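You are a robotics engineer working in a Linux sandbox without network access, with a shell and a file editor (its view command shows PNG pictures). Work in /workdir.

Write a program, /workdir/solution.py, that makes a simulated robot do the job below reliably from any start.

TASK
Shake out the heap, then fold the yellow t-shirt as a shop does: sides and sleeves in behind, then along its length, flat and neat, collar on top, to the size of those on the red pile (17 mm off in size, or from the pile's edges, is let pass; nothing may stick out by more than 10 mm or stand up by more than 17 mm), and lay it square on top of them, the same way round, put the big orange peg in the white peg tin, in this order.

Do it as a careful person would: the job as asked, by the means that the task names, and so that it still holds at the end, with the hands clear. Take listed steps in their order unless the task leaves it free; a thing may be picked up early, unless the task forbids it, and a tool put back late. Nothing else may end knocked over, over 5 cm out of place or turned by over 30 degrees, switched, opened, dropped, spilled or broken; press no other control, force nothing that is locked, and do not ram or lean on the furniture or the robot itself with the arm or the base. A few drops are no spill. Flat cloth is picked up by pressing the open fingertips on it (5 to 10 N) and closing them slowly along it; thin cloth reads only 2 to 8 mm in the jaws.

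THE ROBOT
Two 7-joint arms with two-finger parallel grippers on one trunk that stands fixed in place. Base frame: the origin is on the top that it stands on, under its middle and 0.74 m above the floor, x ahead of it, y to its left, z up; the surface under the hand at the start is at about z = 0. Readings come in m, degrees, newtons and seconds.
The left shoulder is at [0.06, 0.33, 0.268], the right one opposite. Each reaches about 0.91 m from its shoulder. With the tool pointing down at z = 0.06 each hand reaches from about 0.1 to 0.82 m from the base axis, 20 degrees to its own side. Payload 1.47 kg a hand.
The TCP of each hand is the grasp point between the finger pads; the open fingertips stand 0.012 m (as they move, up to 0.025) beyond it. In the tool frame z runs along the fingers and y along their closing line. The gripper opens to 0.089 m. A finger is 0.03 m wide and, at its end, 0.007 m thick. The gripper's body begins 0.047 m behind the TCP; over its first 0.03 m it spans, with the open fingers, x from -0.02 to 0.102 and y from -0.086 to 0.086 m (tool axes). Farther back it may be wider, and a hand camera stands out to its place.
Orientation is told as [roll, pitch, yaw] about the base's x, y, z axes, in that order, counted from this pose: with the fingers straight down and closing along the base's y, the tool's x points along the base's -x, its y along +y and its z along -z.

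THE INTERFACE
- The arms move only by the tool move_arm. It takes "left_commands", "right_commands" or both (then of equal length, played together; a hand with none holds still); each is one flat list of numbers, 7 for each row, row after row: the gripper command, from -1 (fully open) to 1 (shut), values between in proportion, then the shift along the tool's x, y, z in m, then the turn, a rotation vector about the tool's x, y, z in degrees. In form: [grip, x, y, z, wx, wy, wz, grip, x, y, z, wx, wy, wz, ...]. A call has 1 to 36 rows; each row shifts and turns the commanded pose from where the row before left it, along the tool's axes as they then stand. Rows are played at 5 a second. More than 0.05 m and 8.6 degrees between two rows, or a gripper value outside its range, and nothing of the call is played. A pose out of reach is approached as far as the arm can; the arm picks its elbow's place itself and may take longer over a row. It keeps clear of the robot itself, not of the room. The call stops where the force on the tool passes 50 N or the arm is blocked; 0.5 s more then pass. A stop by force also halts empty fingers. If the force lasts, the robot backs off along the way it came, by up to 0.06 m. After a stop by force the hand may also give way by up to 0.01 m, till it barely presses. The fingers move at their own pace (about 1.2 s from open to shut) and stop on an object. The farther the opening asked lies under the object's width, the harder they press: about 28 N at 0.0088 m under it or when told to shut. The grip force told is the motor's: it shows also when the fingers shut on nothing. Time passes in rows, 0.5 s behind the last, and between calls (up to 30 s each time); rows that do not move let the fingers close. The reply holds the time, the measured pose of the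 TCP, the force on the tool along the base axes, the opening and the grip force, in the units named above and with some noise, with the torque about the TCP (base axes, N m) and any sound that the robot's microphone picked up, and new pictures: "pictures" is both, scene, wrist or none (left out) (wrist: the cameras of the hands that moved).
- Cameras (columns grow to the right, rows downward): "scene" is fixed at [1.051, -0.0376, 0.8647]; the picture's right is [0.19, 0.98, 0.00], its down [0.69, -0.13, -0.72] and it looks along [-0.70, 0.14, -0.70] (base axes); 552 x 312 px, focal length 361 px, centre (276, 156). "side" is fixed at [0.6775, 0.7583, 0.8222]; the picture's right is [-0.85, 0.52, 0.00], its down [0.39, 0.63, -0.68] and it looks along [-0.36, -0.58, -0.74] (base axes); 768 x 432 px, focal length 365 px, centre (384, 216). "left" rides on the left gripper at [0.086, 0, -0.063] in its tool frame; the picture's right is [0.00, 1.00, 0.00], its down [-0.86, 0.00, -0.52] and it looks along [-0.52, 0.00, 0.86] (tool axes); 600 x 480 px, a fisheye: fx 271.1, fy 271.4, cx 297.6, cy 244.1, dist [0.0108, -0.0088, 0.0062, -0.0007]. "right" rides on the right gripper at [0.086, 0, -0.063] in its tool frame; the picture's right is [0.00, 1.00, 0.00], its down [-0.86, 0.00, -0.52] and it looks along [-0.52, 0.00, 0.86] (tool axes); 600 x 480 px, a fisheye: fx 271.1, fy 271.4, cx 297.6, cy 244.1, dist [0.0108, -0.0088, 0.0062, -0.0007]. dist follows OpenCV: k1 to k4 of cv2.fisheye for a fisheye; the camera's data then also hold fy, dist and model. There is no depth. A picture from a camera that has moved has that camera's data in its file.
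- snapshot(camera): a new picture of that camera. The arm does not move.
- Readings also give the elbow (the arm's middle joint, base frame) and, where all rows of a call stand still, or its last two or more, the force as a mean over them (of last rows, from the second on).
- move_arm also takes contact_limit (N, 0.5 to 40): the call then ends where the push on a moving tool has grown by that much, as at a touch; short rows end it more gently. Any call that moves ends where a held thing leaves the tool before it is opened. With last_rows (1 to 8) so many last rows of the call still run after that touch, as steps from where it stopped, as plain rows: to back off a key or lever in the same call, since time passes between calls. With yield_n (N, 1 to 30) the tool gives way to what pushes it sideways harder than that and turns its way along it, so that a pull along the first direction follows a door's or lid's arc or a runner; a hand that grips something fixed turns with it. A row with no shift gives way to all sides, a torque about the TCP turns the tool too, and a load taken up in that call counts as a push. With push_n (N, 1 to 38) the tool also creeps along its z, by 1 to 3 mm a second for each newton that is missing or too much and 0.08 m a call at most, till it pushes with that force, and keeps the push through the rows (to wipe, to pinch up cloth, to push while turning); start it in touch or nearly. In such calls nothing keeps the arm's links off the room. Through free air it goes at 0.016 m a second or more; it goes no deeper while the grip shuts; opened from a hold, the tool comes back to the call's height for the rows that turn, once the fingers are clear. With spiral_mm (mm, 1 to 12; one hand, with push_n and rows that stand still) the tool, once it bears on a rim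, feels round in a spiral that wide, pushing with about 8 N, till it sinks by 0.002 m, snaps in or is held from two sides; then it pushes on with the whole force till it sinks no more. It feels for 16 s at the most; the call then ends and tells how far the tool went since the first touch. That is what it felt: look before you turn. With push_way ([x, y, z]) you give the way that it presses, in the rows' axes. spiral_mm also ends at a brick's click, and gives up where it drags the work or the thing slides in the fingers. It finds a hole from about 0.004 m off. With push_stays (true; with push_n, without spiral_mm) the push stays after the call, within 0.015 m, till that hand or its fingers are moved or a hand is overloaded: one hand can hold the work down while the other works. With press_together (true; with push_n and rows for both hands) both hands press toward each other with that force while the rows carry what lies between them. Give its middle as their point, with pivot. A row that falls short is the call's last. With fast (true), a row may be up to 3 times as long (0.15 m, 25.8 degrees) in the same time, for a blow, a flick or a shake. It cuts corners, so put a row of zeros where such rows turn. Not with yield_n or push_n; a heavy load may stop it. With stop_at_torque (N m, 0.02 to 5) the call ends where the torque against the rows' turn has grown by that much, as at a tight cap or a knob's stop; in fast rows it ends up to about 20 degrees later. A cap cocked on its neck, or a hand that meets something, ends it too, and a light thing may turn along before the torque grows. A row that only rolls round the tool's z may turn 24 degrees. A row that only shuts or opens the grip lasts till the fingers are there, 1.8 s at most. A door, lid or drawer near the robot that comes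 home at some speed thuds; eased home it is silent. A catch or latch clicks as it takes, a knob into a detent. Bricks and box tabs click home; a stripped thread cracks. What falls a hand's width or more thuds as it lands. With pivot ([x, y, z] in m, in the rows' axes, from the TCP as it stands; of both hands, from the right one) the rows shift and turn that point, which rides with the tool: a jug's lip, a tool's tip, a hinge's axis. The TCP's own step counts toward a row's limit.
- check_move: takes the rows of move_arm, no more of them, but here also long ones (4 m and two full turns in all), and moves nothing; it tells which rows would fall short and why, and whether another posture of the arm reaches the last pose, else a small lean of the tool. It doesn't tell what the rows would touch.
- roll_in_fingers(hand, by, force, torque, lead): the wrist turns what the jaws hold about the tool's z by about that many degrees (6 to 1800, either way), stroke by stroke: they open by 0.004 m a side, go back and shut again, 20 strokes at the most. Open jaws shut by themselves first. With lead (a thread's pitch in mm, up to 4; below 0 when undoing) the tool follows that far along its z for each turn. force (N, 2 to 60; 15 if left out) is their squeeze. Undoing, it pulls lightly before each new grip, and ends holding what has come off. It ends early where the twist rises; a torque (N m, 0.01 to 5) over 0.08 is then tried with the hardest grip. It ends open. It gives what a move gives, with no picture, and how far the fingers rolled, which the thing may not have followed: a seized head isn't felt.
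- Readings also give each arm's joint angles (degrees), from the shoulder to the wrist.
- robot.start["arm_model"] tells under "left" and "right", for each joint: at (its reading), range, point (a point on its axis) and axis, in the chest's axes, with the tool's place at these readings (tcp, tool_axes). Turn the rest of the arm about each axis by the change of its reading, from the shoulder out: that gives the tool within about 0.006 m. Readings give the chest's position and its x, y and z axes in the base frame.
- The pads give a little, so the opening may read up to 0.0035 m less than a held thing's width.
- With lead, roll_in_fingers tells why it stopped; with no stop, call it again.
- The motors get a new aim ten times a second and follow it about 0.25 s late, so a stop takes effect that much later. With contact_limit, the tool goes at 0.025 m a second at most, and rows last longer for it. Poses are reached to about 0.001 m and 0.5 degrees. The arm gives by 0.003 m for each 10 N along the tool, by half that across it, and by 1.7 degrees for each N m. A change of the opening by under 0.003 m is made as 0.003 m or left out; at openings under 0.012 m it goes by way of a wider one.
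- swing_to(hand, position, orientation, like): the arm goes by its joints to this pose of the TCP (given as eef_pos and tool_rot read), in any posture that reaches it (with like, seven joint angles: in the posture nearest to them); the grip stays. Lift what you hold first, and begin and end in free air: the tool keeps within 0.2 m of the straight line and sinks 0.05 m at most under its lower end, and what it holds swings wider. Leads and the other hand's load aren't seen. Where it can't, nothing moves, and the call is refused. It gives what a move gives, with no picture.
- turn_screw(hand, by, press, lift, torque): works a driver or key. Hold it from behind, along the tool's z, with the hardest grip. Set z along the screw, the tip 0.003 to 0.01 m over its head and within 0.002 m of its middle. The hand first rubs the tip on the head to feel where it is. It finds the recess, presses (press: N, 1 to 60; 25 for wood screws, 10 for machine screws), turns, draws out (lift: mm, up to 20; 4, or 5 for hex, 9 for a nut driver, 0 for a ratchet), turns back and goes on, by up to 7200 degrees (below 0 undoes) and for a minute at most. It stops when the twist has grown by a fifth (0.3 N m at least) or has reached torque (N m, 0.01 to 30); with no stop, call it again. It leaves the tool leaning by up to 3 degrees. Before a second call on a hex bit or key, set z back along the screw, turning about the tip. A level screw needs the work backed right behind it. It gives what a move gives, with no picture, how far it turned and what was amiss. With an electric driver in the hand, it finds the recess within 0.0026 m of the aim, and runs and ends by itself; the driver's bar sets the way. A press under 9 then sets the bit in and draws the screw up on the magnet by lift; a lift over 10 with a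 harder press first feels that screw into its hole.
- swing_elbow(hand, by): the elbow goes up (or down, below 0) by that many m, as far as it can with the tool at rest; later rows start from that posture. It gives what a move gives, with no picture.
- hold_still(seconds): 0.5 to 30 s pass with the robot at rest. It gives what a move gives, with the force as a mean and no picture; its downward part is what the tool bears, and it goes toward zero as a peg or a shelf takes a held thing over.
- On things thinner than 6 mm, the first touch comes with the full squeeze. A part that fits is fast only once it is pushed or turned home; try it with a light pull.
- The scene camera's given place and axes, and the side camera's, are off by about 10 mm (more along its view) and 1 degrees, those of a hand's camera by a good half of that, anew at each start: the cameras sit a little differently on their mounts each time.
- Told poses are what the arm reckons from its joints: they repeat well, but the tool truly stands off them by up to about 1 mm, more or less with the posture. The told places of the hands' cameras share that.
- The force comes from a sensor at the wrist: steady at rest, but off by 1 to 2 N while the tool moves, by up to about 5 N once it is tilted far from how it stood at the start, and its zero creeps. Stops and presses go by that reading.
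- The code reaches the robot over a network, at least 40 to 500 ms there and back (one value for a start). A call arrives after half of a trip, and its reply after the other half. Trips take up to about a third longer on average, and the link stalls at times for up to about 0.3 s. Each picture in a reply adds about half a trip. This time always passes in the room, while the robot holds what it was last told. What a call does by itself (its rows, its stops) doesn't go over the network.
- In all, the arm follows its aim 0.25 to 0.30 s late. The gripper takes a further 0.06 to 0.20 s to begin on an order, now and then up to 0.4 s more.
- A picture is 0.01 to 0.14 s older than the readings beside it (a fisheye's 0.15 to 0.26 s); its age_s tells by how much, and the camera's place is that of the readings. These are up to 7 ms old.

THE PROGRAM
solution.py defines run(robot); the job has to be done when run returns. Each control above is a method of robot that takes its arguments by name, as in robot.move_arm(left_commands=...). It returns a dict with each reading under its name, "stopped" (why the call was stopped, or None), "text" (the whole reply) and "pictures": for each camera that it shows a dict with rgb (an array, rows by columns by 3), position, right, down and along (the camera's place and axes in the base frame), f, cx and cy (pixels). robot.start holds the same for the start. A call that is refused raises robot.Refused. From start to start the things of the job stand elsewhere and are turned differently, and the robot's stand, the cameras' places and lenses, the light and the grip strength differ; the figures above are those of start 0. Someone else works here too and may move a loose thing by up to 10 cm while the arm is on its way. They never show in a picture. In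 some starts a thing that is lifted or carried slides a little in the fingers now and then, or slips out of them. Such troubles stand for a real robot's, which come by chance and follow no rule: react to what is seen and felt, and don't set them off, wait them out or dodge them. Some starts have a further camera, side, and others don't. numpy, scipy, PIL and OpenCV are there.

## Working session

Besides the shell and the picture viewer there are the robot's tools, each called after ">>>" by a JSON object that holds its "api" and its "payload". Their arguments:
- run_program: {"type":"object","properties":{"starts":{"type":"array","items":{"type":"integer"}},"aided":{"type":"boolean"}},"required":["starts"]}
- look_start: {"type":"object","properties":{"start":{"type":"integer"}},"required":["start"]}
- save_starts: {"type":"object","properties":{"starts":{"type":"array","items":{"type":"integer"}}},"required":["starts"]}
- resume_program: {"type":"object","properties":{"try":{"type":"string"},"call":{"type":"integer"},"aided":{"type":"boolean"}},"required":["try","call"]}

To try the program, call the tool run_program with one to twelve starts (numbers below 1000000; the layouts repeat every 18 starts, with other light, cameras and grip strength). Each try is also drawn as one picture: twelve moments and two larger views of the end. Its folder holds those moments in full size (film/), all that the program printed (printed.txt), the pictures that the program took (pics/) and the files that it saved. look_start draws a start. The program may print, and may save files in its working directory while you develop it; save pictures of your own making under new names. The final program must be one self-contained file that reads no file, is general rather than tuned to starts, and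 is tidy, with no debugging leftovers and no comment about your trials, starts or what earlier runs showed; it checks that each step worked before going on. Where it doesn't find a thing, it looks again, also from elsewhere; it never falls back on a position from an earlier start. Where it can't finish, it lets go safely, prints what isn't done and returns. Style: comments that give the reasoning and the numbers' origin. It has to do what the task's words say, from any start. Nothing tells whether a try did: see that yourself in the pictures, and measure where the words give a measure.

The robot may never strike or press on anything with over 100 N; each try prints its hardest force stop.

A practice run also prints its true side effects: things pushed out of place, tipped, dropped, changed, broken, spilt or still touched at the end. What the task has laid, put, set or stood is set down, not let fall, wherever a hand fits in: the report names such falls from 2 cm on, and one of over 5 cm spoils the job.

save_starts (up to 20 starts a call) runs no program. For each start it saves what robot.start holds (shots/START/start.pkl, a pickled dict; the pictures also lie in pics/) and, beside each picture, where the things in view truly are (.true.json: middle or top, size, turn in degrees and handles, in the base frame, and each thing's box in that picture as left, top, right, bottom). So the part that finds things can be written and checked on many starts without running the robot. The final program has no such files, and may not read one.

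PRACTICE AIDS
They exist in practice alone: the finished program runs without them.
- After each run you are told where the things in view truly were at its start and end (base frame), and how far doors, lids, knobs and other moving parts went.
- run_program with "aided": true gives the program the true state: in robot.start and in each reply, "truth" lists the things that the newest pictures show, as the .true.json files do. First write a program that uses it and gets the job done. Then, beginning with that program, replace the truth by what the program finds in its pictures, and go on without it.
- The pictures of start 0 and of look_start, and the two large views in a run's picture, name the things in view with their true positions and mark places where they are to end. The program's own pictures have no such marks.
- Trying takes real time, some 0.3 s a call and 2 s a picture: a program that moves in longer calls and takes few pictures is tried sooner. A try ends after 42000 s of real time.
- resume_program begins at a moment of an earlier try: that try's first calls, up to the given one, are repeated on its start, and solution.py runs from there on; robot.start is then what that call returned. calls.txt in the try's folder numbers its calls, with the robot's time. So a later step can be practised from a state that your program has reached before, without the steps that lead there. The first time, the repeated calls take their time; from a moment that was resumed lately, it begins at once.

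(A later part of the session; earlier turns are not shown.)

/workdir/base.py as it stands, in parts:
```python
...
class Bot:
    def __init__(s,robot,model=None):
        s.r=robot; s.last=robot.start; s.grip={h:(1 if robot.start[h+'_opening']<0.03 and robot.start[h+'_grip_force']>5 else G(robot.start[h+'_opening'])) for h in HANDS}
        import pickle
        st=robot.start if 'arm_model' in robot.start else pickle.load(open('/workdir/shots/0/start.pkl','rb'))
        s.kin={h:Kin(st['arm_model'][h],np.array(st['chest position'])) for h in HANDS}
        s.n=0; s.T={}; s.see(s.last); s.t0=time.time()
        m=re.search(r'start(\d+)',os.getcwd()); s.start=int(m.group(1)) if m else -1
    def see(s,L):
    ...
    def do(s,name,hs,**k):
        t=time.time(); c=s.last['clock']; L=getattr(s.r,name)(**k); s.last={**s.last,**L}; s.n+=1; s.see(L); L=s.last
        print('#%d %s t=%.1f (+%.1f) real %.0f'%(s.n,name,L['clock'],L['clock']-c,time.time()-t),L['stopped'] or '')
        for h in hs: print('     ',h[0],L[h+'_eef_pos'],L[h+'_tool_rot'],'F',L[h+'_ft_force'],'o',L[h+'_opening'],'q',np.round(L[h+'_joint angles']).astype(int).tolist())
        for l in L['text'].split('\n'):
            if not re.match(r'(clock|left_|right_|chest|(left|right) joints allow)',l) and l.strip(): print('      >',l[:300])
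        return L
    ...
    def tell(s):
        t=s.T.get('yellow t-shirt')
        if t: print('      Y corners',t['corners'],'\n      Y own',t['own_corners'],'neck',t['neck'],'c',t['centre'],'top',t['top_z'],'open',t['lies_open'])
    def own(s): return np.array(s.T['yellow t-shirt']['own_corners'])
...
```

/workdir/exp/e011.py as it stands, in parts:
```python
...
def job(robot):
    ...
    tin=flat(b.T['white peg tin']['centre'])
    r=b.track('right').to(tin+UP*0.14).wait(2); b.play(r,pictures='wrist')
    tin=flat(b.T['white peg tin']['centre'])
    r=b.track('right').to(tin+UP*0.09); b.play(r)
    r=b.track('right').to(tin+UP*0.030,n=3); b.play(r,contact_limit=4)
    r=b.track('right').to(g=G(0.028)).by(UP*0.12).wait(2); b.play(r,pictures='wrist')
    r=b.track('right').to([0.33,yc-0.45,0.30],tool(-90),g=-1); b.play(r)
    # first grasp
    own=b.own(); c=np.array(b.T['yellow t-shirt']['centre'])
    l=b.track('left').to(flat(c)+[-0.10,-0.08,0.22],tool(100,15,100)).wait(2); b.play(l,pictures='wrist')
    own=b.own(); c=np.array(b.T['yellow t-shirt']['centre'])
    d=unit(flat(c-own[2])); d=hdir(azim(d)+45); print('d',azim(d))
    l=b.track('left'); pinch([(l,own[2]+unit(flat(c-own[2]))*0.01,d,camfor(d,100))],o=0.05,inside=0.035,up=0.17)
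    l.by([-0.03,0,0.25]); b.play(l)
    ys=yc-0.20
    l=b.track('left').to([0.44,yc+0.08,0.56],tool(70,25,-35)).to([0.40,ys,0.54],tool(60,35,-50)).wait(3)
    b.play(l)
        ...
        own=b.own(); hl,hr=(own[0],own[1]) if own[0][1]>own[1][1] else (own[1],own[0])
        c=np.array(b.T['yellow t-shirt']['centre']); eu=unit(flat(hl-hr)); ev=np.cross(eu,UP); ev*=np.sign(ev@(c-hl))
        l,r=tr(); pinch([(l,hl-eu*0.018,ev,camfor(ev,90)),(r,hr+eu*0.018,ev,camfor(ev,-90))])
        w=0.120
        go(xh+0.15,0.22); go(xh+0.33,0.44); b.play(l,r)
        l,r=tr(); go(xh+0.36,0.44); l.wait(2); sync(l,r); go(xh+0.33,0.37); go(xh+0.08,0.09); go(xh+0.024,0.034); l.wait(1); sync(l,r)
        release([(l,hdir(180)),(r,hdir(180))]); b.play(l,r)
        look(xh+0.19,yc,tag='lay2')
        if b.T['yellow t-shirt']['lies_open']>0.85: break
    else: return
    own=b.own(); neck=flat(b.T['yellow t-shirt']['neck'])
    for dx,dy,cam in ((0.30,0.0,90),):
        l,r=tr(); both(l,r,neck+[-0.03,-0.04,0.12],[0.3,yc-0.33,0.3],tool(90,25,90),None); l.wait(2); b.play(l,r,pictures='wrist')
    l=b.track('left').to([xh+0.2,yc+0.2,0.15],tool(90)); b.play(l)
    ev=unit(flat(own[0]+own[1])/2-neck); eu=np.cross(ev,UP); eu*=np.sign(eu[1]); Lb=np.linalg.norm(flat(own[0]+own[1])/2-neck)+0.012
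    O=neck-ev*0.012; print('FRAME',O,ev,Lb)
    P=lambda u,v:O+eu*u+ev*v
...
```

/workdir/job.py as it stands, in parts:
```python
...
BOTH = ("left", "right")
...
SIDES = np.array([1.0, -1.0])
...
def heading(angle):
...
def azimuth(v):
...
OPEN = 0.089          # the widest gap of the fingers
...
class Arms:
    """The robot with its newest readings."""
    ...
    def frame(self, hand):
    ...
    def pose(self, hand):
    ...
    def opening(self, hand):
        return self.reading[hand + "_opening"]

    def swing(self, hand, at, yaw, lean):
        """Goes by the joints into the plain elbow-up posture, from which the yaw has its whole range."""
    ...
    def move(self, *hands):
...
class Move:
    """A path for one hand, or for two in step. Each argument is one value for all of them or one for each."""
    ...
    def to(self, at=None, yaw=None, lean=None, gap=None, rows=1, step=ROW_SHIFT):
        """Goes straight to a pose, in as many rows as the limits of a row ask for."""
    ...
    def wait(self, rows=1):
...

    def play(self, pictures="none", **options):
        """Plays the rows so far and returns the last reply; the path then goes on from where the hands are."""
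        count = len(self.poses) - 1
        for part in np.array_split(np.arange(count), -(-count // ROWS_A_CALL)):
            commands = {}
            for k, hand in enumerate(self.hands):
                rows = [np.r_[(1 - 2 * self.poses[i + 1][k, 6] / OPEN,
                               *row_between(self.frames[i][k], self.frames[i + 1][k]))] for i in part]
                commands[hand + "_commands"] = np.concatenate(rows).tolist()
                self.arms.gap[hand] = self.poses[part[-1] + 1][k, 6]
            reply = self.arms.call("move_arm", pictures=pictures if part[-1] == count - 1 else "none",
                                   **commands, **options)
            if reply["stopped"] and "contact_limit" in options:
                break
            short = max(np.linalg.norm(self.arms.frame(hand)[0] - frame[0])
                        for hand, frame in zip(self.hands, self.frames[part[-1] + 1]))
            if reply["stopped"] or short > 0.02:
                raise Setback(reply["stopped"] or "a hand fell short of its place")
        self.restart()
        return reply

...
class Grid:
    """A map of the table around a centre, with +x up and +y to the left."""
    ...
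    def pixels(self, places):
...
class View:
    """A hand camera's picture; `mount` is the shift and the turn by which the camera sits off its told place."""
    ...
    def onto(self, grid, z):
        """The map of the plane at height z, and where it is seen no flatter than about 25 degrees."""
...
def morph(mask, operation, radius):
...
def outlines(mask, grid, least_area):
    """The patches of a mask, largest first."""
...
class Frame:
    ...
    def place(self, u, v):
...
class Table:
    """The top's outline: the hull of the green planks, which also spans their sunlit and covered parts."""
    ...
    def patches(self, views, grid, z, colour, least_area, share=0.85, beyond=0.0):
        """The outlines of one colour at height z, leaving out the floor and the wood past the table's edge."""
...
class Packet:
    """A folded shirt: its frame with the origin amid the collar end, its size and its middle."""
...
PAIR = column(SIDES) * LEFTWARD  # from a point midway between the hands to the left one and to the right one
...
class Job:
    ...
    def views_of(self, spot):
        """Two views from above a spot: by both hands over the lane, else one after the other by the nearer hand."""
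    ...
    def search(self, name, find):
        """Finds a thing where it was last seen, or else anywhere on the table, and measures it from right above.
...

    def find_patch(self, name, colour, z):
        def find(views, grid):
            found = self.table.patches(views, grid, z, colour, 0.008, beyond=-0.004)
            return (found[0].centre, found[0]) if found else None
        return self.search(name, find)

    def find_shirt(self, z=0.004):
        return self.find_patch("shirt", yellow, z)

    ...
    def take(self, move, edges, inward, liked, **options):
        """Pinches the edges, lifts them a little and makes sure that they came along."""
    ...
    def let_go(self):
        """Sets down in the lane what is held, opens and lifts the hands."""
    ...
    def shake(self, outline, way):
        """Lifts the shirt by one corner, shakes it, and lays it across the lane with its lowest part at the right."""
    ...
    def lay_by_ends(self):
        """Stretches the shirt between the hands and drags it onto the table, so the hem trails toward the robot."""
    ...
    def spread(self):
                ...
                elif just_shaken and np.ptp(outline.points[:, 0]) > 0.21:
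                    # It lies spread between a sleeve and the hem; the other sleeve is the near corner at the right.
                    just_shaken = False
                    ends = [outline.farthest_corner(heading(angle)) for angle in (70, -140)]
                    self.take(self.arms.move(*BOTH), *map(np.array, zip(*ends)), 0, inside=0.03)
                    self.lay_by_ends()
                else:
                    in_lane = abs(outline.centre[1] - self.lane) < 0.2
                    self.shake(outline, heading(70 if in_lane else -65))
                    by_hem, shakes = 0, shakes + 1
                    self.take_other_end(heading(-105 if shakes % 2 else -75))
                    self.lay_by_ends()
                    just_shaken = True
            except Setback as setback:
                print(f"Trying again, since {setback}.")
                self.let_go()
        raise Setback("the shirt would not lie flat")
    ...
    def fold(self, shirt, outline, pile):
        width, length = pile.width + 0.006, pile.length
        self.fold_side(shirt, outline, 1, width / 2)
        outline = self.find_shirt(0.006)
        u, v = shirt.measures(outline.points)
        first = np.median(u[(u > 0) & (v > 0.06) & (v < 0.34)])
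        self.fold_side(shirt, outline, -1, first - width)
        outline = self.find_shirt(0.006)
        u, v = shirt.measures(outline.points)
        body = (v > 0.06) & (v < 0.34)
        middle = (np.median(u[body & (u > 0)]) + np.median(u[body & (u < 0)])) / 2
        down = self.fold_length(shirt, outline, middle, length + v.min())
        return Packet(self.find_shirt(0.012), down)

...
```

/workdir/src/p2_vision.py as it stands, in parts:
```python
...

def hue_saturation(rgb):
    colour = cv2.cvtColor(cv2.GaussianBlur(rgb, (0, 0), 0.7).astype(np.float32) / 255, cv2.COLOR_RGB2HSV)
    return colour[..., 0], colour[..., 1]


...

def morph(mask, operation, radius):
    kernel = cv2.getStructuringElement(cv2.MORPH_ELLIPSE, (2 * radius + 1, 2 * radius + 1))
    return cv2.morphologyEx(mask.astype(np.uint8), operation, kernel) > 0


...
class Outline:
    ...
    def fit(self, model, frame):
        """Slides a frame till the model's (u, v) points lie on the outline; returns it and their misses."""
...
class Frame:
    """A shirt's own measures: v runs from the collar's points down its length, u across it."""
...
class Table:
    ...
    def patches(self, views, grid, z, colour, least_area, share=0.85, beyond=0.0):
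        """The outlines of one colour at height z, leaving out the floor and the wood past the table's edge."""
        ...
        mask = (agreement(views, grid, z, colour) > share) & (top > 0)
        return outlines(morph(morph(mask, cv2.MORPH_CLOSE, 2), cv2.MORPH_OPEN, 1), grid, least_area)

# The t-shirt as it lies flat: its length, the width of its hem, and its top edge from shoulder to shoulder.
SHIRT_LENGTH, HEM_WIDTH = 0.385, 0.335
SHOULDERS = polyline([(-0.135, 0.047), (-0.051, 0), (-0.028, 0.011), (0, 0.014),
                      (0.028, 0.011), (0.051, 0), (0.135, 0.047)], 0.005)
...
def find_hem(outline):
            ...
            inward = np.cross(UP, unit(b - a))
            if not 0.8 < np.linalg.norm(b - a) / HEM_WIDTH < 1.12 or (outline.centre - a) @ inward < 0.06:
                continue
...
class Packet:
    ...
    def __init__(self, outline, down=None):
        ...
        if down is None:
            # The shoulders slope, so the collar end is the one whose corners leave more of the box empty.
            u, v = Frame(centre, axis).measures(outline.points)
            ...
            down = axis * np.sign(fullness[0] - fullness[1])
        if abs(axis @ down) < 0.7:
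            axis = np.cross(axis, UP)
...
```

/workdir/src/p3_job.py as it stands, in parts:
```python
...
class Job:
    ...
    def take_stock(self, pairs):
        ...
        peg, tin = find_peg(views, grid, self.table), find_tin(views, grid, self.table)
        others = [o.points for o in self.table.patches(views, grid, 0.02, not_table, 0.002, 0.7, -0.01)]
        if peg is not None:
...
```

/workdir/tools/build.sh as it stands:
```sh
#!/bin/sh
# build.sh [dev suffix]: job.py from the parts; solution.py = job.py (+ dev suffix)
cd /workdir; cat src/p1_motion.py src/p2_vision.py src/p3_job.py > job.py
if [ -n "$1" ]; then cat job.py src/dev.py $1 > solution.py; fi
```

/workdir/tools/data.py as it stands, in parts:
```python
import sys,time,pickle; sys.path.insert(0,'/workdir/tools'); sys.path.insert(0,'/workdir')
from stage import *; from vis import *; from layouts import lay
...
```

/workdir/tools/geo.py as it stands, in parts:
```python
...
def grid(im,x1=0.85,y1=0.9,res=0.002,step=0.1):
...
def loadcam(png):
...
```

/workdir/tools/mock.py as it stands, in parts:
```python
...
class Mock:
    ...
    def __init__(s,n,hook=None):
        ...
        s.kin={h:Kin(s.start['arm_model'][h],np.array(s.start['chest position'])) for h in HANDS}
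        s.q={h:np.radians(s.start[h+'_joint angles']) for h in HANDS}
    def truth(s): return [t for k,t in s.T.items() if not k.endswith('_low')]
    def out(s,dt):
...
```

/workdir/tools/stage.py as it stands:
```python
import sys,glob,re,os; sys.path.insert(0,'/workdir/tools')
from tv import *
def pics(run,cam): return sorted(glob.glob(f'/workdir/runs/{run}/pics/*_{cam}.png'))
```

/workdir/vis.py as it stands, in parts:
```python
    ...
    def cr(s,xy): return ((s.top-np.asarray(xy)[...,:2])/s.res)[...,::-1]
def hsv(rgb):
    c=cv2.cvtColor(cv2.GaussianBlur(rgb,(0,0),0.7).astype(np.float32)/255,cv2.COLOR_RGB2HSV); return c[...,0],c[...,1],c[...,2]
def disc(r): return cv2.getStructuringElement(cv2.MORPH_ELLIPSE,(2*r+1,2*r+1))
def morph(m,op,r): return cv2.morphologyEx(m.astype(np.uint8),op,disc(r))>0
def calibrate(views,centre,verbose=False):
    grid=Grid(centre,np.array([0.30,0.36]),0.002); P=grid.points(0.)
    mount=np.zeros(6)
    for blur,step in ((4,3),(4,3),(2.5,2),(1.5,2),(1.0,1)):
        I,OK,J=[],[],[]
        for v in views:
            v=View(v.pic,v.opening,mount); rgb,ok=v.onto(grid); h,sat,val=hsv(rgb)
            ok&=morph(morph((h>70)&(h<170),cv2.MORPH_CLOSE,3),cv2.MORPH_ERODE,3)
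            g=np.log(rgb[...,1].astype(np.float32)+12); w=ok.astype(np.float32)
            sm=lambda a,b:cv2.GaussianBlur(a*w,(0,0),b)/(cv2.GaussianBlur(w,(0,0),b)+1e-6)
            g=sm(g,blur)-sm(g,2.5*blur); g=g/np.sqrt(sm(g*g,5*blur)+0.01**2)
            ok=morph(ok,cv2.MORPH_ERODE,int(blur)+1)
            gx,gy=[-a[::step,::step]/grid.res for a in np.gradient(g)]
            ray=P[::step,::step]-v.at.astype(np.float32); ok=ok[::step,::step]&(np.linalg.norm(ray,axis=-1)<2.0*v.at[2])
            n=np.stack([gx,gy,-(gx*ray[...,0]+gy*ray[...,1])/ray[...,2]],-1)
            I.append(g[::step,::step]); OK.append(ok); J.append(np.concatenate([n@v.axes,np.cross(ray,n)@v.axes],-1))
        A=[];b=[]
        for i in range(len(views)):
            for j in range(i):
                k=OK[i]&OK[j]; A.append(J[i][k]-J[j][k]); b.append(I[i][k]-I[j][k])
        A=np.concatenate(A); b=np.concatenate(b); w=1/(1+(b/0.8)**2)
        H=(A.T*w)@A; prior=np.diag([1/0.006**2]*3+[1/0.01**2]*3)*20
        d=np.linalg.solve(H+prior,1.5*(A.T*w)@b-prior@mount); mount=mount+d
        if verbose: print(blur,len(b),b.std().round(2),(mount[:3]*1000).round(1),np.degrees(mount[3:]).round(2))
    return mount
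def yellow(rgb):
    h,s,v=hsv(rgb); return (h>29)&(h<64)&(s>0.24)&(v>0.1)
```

```bash
cd /workdir; cat > /tmp/t4.py <<'E'
import sys; sys.path.insert(0,'/workdir/tools')
from data import *
import job as J, time
X=[];Y=[]
for s in [0,18,36,4,22,40,3,21,8,26]:
    run=f'011_start{s}'; table,mt,lane=pickle.load(open(f'runs/{run}/stock.pkl','rb'))
    for k in (-3,-2,-1):
        vs=[J.View(loadcam(pics(run,h)[k]),0.089,mt[h]) for h in J.BOTH]
        c=(vs[0].at+vs[1].at)/2; g=J.Grid([0.42,c[1]],np.array([0.24,0.27]),0.002)
        o=table.patches(vs,g,0.004,J.yellow,0.008,beyond=-0.004)[0]
        m=np.zeros(g.shape,np.uint8); cv2.fillPoly(m,[g.pixels(o.points).round().astype(np.int32)],1)
        for v in vs:
            rgb,ok=v.onto(g,0.004); c=cv2.cvtColor(cv2.GaussianBlur(rgb,(0,0),0.7).astype(np.float32)/255,cv2.COLOR_RGB2HSV)
            X.append(c[J.morph(m,cv2.MORPH_ERODE,3)&ok])
X=np.concatenate(X)
for a in np.arange(0.1,1.01,0.1):
    k=(X[:,2]>a-0.1)&(X[:,2]<=a+1e-6)
    if k.sum()>20: print('%.1f'%a,k.sum(),'sat',np.percentile(X[k,1],[0.1,1,5,50]).round(2),'hue',np.percentile(X[k,0],[0.1,1,50,99,99.9]).round())
for s,k in ((18,6),(22,6)):
    run=f'011_start{s}'; table,mt,lane=pickle.load(open(f'runs/{run}/stock.pkl','rb')); T=lay(s%18)
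    v=J.View(loadcam(pics(run,'left')[6]),0.089,mt['left']); c=T['yellow t-shirt']['centre']; g=J.Grid(c,0.2,0.001); im=v.onto(g,0.004)[0]
    c=cv2.cvtColor(cv2.GaussianBlur(im,(0,0),0.7).astype(np.float32)/255,cv2.COLOR_RGB2HSV)
    r=165 if s==18 else 205
    print(s,[tuple(np.round(c[r,x].astype(float),2).tolist()) for x in range(290,326,4)])
E
python /tmp/t4.py
```

```text
0.2 185 sat [0.47 0.47 0.66 0.93] hue [38. 38. 49. 60. 63.]
0.3 965 sat [0.39 0.41 0.47 0.91] hue [37. 39. 46. 66. 73.]
0.4 6562 sat [0.39 0.62 0.82 0.95] hue [39. 41. 45. 51. 71.]
0.5 44720 sat [0.59 0.78 0.84 0.91] hue [41. 42. 46. 48. 49.]
0.6 134402 sat [0.68 0.78 0.83 0.87] hue [41. 42. 46. 48. 48.]
0.7 122069 sat [0.6  0.7  0.75 0.85] hue [40. 41. 44. 48. 48.]
0.8 165879 sat [0.5  0.63 0.68 0.8 ] hue [40. 41. 44. 48. 48.]
0.9 263817 sat [0.3  0.34 0.39 0.67] hue [38. 39. 43. 47. 48.]
1.0 559594 sat [0.16 0.19 0.26 0.47] hue [37. 37. 42. 60. 61.]
18 [(41.38, 0.94, 0.48), (40.94, 0.85, 0.39), (47.65, 0.92, 0.15), (60.0, 0.61, 0.13), (65.71, 0.55, 0.15), (71.43, 0.5, 0.16), (78.0, 0.42, 0.19), (80.0, 0.35, 0.2), (83.33, 0.33, 0.21)]
22 [(40.15, 0.51, 1.0), (40.76, 0.57, 0.91), (40.0, 0.77, 0.27), (53.57, 0.8, 0.14), (62.61, 0.64, 0.14), (75.0, 0.55, 0.17), (79.2, 0.51, 0.19), (88.8, 0.49, 0.2), (93.91, 0.4, 0.22)]
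```

```bash
cd /workdir; python - <<'E'
s=open('src/p2_vision.py').read()
a=s.index('def hue_saturation'); b=s.index('def morph')
s=s[:a]+'''def hsv(rgb):
    """Hue in degrees, saturation and value from 0 to 1, after the picture's grain is smoothed away."""
    return cv2.split(cv2.cvtColor(cv2.GaussianBlur(rgb, (0, 0), 0.7).astype(np.float32) / 255, cv2.COLOR_RGB2HSV))


# The hues' limits lie between neighbours: pile 0 to 11, peg 12 to 30, shirt 37 to 49, table 87 to 159.
def yellow(hue, saturation, value):
    """Sunlight bleaches the shirt and clips its red; the table's shadows beside it take on a dark olive."""
    return ((hue > 33) & (hue < np.where(value > 0.95, 64, 56)) & (value > 0.18)
            & (saturation > np.interp(value, [0.6, 0.9, 1.0], [0.45, 0.24, 0.14])))


def green(hue, saturation, _):
    return (hue > 70) & (hue < 170) & (saturation > 0.04)


def red(hue, saturation, value):
    return ((hue < 15) | (hue > 335)) & (saturation > 0.3) & (value > 0.18)


def orange(hue, saturation, value):
    return (hue > 8) & (hue < 36) & (saturation > 0.38) & (value > 0.18)


def pale(hue, saturation, _):
    return (saturation < 0.12) | ((saturation < 0.33) & (hue < 80))


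def neither_shirt_nor_table(hue, saturation, value):
    return ((hue < 28) | (hue > 172)) & (saturation > 0.4) & (value > 0.18)


'''+s[b:]
s=s.replace('hue_saturation(rgb)','hsv(rgb)')
s=s.replace('morph(morph(mask, cv2.MORPH_CLOSE, 2), cv2.MORPH_OPEN, 1), grid, least_area)','morph(morph(mask, cv2.MORPH_CLOSE, 2), cv2.MORPH_OPEN, 2), grid, least_area)')
s=s.replace('HEM_WIDTH = 0.385, 0.335','HEM_WIDTH = 0.385, 0.33').replace('if not 0.8 < np','if not 0.75 < np')
a=s.index("            # The shoulders slope"); b=s.index("        if abs(axis @ down)")
s=s[:a]+'''            collar = SHOULDERS[np.abs(SHOULDERS[:, 0]) < 0.075]
            down = min((axis, -axis), key=lambda way: outline.fit(
                collar, Frame(centre - way * length / 2, way))[1].mean())
'''+s[b:]
open('src/p2_vision.py','w').write(s)
s=open('src/p3_job.py').read()
s=s.replace('0.02, not_table, 0.002, 0.7, -0.01)]','0.02, neither_shirt_nor_table, 0.002, 0.7, -0.01)]').replace('beyond=-0.004)','beyond=-0.004 if colour is yellow else 0.01)')
open('src/p3_job.py','w').write(s)
E
tools/build.sh; python /tmp/t1.py | cut -c1-150; python /tmp/t2.py
```

```text
0 lane 0.000 xe 0.682 [ 0.68 -0.52 -0.52  0.68] shirt [13.  9.] pile [ 1. -3.] peg [-0.  2.] tin [0. 1.] 3.5s 0.0
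18 lane 0.000 xe 0.686 [ 0.69 -0.52 -0.52  0.69] shirt [18.  7.] pile [ 4. -3.] peg [-1. -1.] tin [2. 1.] 3.3s 0.0
36 lane 0.000 xe 0.685 [ 0.69 -0.53 -0.53  0.69] shirt [14.  9.] pile [ 1. -3.] peg [ 0. -2.] tin [ 2. -1.] 3.3s 0.0001
4 lane 0.000 xe 0.730 [ 0.68 -0.53 -0.52  0.68] shirt [9. 3.] pile [-2. -7.] peg [ 0. -0.] tin [0. 0.] 3.0s 0.0001
22 lane 0.000 xe 0.734 [ 0.69 -0.52 -0.52  0.69] shirt [18.  3.] pile [ 0. -3.] peg [ 1. -1.] tin [0. 2.] 2.9s 0.0
40 lane 0.000 xe 0.735 [ 0.68 -0.53 -0.53  0.68] shirt [9. 2.] pile [-3. -5.] peg [-1. -0.] tin [0. 0.] 3.2s 0.0001
1 lane 0.010 xe 0.734 [ 0.68 -0.52 -0.52  0.68] shirt [11.  6.] pile [-5. -9.] peg [ 1. -2.] tin [2. 0.] 3.4s 0.0002
19 lane 0.010 xe 0.734 [ 0.68 -0.53 -0.53  0.68] shirt [14.  5.] pile [-4. -7.] peg [ 1. -1.] tin [0. 0.] 3.6s 0.0
3 lane 0.055 xe 0.734 [ 0.73 -0.47 -0.47  0.73] shirt [16.  8.] pile [-1. -7.] peg [1. 0.] tin [1. 1.] 3.6s 0.0
21 lane 0.050 xe 0.735 [ 0.74 -0.48 -0.48  0.74] shirt [16.  9.] pile [-3. -7.] peg [-1. -2.] tin [ 1. -1.] 3.3s 0.0001
8 lane -0.030 xe 0.738 [ 0.54 -0.68 -0.68  0.54] shirt [17.  3.] pile [-1.  1.] peg [ 1. -1.] tin [0. 0.] 3.4s 0.0003
26 lane -0.030 xe 0.738 [ 0.54 -0.68 -0.68  0.54] shirt [13. -0.] pile [-2.  0.] peg [ 0. -2.] tin [2. 0.] 3.3s 0.0001
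0 heap corner [  5. -18.] 89.0 | pile [-0. -0.] ang 0.8 0.174 x 0.213 out 0.005
18 heap corner [  5. -21.] 86.0 | pile [3. 1.] ang 0.4 0.177 x 0.215 out 0.005
36 heap corner [  7. -23.] 94.0 | pile [ 0. -0.] ang 0.5 0.176 x 0.215 out 0.005
4 heap corner [ -3. -17.] 73.0 | pile [-2. -2.] ang 0.1 0.174 x 0.212 out 0.006
22 heap corner [78. 22.] 162.0 | pile [0. 1.] ang -0.7 0.177 x 0.214 out 0.005
40 heap corner [ -2. -19.] 74.0 | pile [-2. -1.] ang -0.2 0.176 x 0.213 out 0.005
1 heap corner [  3. -20.] 88.0 | pile [-5. -4.] ang 0.7 0.175 x 0.214 out 0.005
19 heap corner [  5. -20.] 88.0 | pile [-3. -3.] ang 0.0 0.176 x 0.216 out 0.006
3 heap corner [ -1. -17.] 78.0 | pile [-0. -2.] ang -1.4 0.181 x 0.214 out 0.006
21 heap corner [  0. -18.] 81.0 | pile [-2. -2.] ang -1.6 0.181 x 0.215 out 0.007
8 heap corner [  5. -24.] 82.0 | pile [-0.  1.] ang 0.8 0.176 x 0.217 out 0.003
26 heap corner [  2. -15.] 80.0 | pile [-1.  1.] ang 0.4 0.177 x 0.216 out 0.002
```

```bash
cd /workdir; sed -i 's/heading(70 if in_lane else -65)/heading(70 if in_lane else -72)/; s/width, length = pile.width + 0.006, pile.length/width, length = pile.width + 0.01, pile.length + 0.01/' src/p3_job.py
cat > src/dev.py <<'E'


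# ===== development only =====
import sys, os, re, time, contextlib, traceback, pickle
np.set_printoptions(precision=3, suppress=True, linewidth=220)
_m = re.search(r'start(\d+)', os.getcwd()); START = int(_m.group(1)) if _m else -1
_call = Arms.call; _N = [0]; _TRUTH = {}; _K = [0]
def call(self, control, **k):
    t = time.time(); c = self.reading.get('clock', 0); _N[0] += 1
    L = _call(self, control, **k); R = self.reading
    who = [f.name for f in traceback.extract_stack() if f.name not in ('call', 'play', 'look', '<module>', 'run', 'main', 'w')][-2:]
    print('#%d %s %s t=%.1f (+%.1f) real %.0f' % (_N[0], control[:5], '/'.join(who), R['clock'], R['clock'] - c, time.time() - t), L['stopped'] or '')
    for h in BOTH:
        if h + '_commands' in k or k.get('hand') == h:
            p = self.pose(h); print('     ', h[0], p[:3], 'yaw %.0f lean' % p[3], p[4:6].round(), 'F', R[h + '_ft_force'], 'o', R[h + '_opening'], 'q', np.round(R[h + '_joint angles']).astype(int).tolist())
    for l in L['text'].split('\n'):
        if not re.match(r'(clock|left_|right_|chest|(left|right) joints allow)', l) and l.strip(): print('      >', l[:300])
    T = L.get('truth', []) if k.get('pictures', 'none') != 'none' else []
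    if isinstance(T, dict): T = T.get('things', T)
    for t in T:
        if t['name'] == 'yellow t-shirt': print('      Y corners', t['corners'], 'own', t['own_corners'], 'neck', t['neck'], 'top', t['top_z'], 'open', t['lies_open']); break
    return L
Arms.call = call
def keep(tag, views, grid, z, outline=None):
    _K[0] += 1
    pickle.dump(dict(tag=tag, n=_N[0], z=z, views=[(dict(v.picture, rgb=cv2.imencode('.jpg', v.picture['rgb'], [1, 96])[1]), v.opening, v.at, v.axes) for v in views],
                     centre=grid.corner - grid.cell * np.array(grid.shape) / 2, outline=None if outline is None else outline.points), open('k%02d_%s.pkl' % (_K[0], tag), 'wb'))
_patches = Table.patches
def patches(self, views, grid, z, colour, *a, **k):
    r = _patches(self, views, grid, z, colour, *a, **k)
    if len(views) <= 4:
        who = [f.name for f in traceback.extract_stack() if f.name in dir(Job) and f.name not in ('search', 'find_patch', 'find_shirt')]
        keep(who[-1] if who else 'x', views, grid, z, r[0] if r else None); print('   KEEP', _K[0], who[-1:], r and (r[0].centre[:2], round(r[0].area, 4)))
    return r
Table.patches = patches
_pk = Packet.__init__
def pk(self, *a, **k):
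    _pk(self, *a, **k); print('   PACKET', self.centre[:2], 'collar az %.1f  %.3f x %.3f out %.3f' % (azimuth(-self.frame.down), self.width, self.length, self.sticks_out))
Packet.__init__ = pk
_ts = Job.take_stock
def ts(self, pairs):
    _ts(self, pairs); print('   STOCK lane %.3f xe %.3f' % (self.lane, self.table.far_edge), self.last_seen); pickle.dump((self.table.corners, self.mount, self.lane), open('stock.pkl', 'wb'))
Job.take_stock = ts
main = run
def run(robot):
    t0 = time.time()
    with open('log.txt', 'w', buffering=1) as f, contextlib.redirect_stdout(f):
        try: main(robot)
        except Exception: traceback.print_exc(file=f); print(traceback.format_exc()[-200:], file=sys.stderr)
    print('real', int(time.time() - t0), 'calls', _N[0])
E
cat > exp/dry.py <<'E'
def poly(frame, half):
    P = np.array(half + [(-u, v) for u, v in half[::-1]]); P = frame.place(*P.T); g = Grid(P.mean(0), 0.4, 0.0015)
    m = np.zeros(g.shape, np.uint8); cv2.fillPoly(m, [g.pixels(P).round().astype(np.int32)], 1); return outlines(m, g, 0.001)[0]
FULL = [(0, .014), (.051, 0), (.155, .058), (.24, .128), (.187, .203), (.158, .183), (.165, .385)]
STRIP = [(0, .014), (.051, 0), (.093, .024), (.093, .385)]
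PACK = [(0, .014), (.051, 0), (.093, .024), (.093, .225)]
Move.check_hold = lambda self: self
def attempt(name, f, *a):
    print('==', name)
    try: return f(*a)
    except Setback as s: print('FAIL', name, s); print('FAIL', name, str(s)[:80], file=sys.stderr); a_job[0].let_go()
a_job = []
def main(robot):
    global LENGTH_FOLD
    j = Job(robot); a_job[:] = [j]; j.survey(); pile = j.find_pile(); lane = j.lane
    look = lambda: j.arms.move(*BOTH).to(np.array([0.39, lane, 0.26]) + 0.13 * PAIR, 90 * SIDES, 12 * PAIR, OPEN).play()
    look(); attempt('hem', j.lay_by_hem, np.array([[0.26, lane + 0.163, 0], [0.26, lane - 0.163, 0]]), heading(0)); look()
    sh = Frame([min(0.585, j.table.far_edge - 0.015), lane, 0], heading(180))
    for side in (1, -1): attempt('side%d' % side, j.fold_side, sh, poly(sh, FULL), side, side * 0.093); look()
    LENGTH_FOLD = 'collar'; attempt('collar', j.fold_length, sh, poly(sh, STRIP), 0, 0.225); look()
    LENGTH_FOLD = 'hem'; attempt('length', j.fold_length, sh, poly(sh, STRIP), 0, 0.225); look()
    j.find_shirt = lambda z: poly(pile.frame, PACK)
    attempt('stack', j.stack, Packet(poly(sh, PACK), sh.down))
    attempt('peg', j.put_peg_away)
E
cat > tools/mock2.py <<'E'
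"""kinematic mock for job.py with exp/dry.py"""
import sys,io,contextlib; sys.path.insert(0,'/workdir/tools'); sys.path.insert(0,'/workdir')
from mock import *
import types
G_={}; exec(open('/workdir/job.py').read()+'\nimport sys\n'+open('/workdir/exp/dry.py').read(),G_); J=types.SimpleNamespace(**G_)
Mock.hold_still=lambda s,seconds:s.out(1)
for n in range(18):
    T=lay(n); heap=np.array(T['yellow t-shirt']['centre']); peg=np.array(T['big orange peg']['centre']); P=T['folded red t-shirt']
    def survey(j):
        for k,h in enumerate(J.BOTH): j.arms.swing(h,np.array([0.36,0.28*J.SIDES[k],0.275]),140*J.SIDES[k],10*J.heading(140*J.SIDES[k]))
        j.table=types.SimpleNamespace(far_edge=round((heap[0]+0.12-0.03)/0.05)*0.05+0.03); j.lane=np.clip(0,peg[1]+0.265,P['centre'][1]-0.36)
        print(n,'lane %.2f xe %.2f'%(j.lane,j.table.far_edge),file=sys.stderr)
        j.views_of(heap); c=heap+[0.06,-0.11,0]; c[2]=0
        j.shake(types.SimpleNamespace(farthest_corner=lambda w:(c,J.heading(85))),None)
        m=j.arms.move('right').to([0.40,j.lane-0.2,0.19],-90,-15*J.LEFTWARD); j.take(m,np.array([0.38,j.lane-0.14,0]),J.heading(70),-20); j.lay_by_ends()
    J.Job.survey=survey; J.Job.look=lambda j,m:(m.wait(2).play(),[])[1]
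    def find_pile(j):
        j.views_of(np.array(P['centre'])); d=-J.heading(P['yaw']+90); return J.Packet(J.poly(J.Frame(np.array(P['centre'])-d*0.11,d),J.PACK))
    J.Job.find_pile=find_pile; J.Job.put_peg_away=lambda j:j.views_of(peg)
    m=Mock(n)
    with contextlib.redirect_stdout(io.StringIO()): J.main(m)
    print('   clock',round(m.st['clock']),'calls',m.n,file=sys.stderr)
E
tools/build.sh; python tools/mock2.py
```

```text
0 lane 0.00 xe 0.68
   clock 162 calls 45
1 lane 0.01 xe 0.68
   clock 163 calls 45
2 lane 0.04 xe 0.63
   clock 160 calls 43
3 lane 0.05 xe 0.73
   clock 161 calls 44
4 lane 0.00 xe 0.73
   clock 161 calls 44
5 lane 0.00 xe 0.73
   clock 165 calls 45
6 lane 0.10 xe 0.68
   clock 160 calls 43
7 lane 0.03 xe 0.68
   clock 161 calls 44
8 lane -0.03 xe 0.68
   clock 159 calls 44
9 lane 0.00 xe 0.73
   clock 160 calls 44
10 lane 0.09 xe 0.58
   clock 161 calls 43
11 lane -0.10 xe 0.68
   clock 166 calls 46
12 lane -0.16 xe 0.68
   clock 168 calls 47
13 lane -0.14 xe 0.68
   clock 166 calls 46
14 lane 0.08 xe 0.63
   clock 160 calls 43
15 lane 0.00 xe 0.73
   clock 159 calls 44
16 lane -0.06 xe 0.73
   clock 166 calls 46
17 lane 0.13 xe 0.68
   clock 162 calls 44
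```

```bash
cd /workdir; tools/build.sh exp/dry.py
```

```text
(no output)
```

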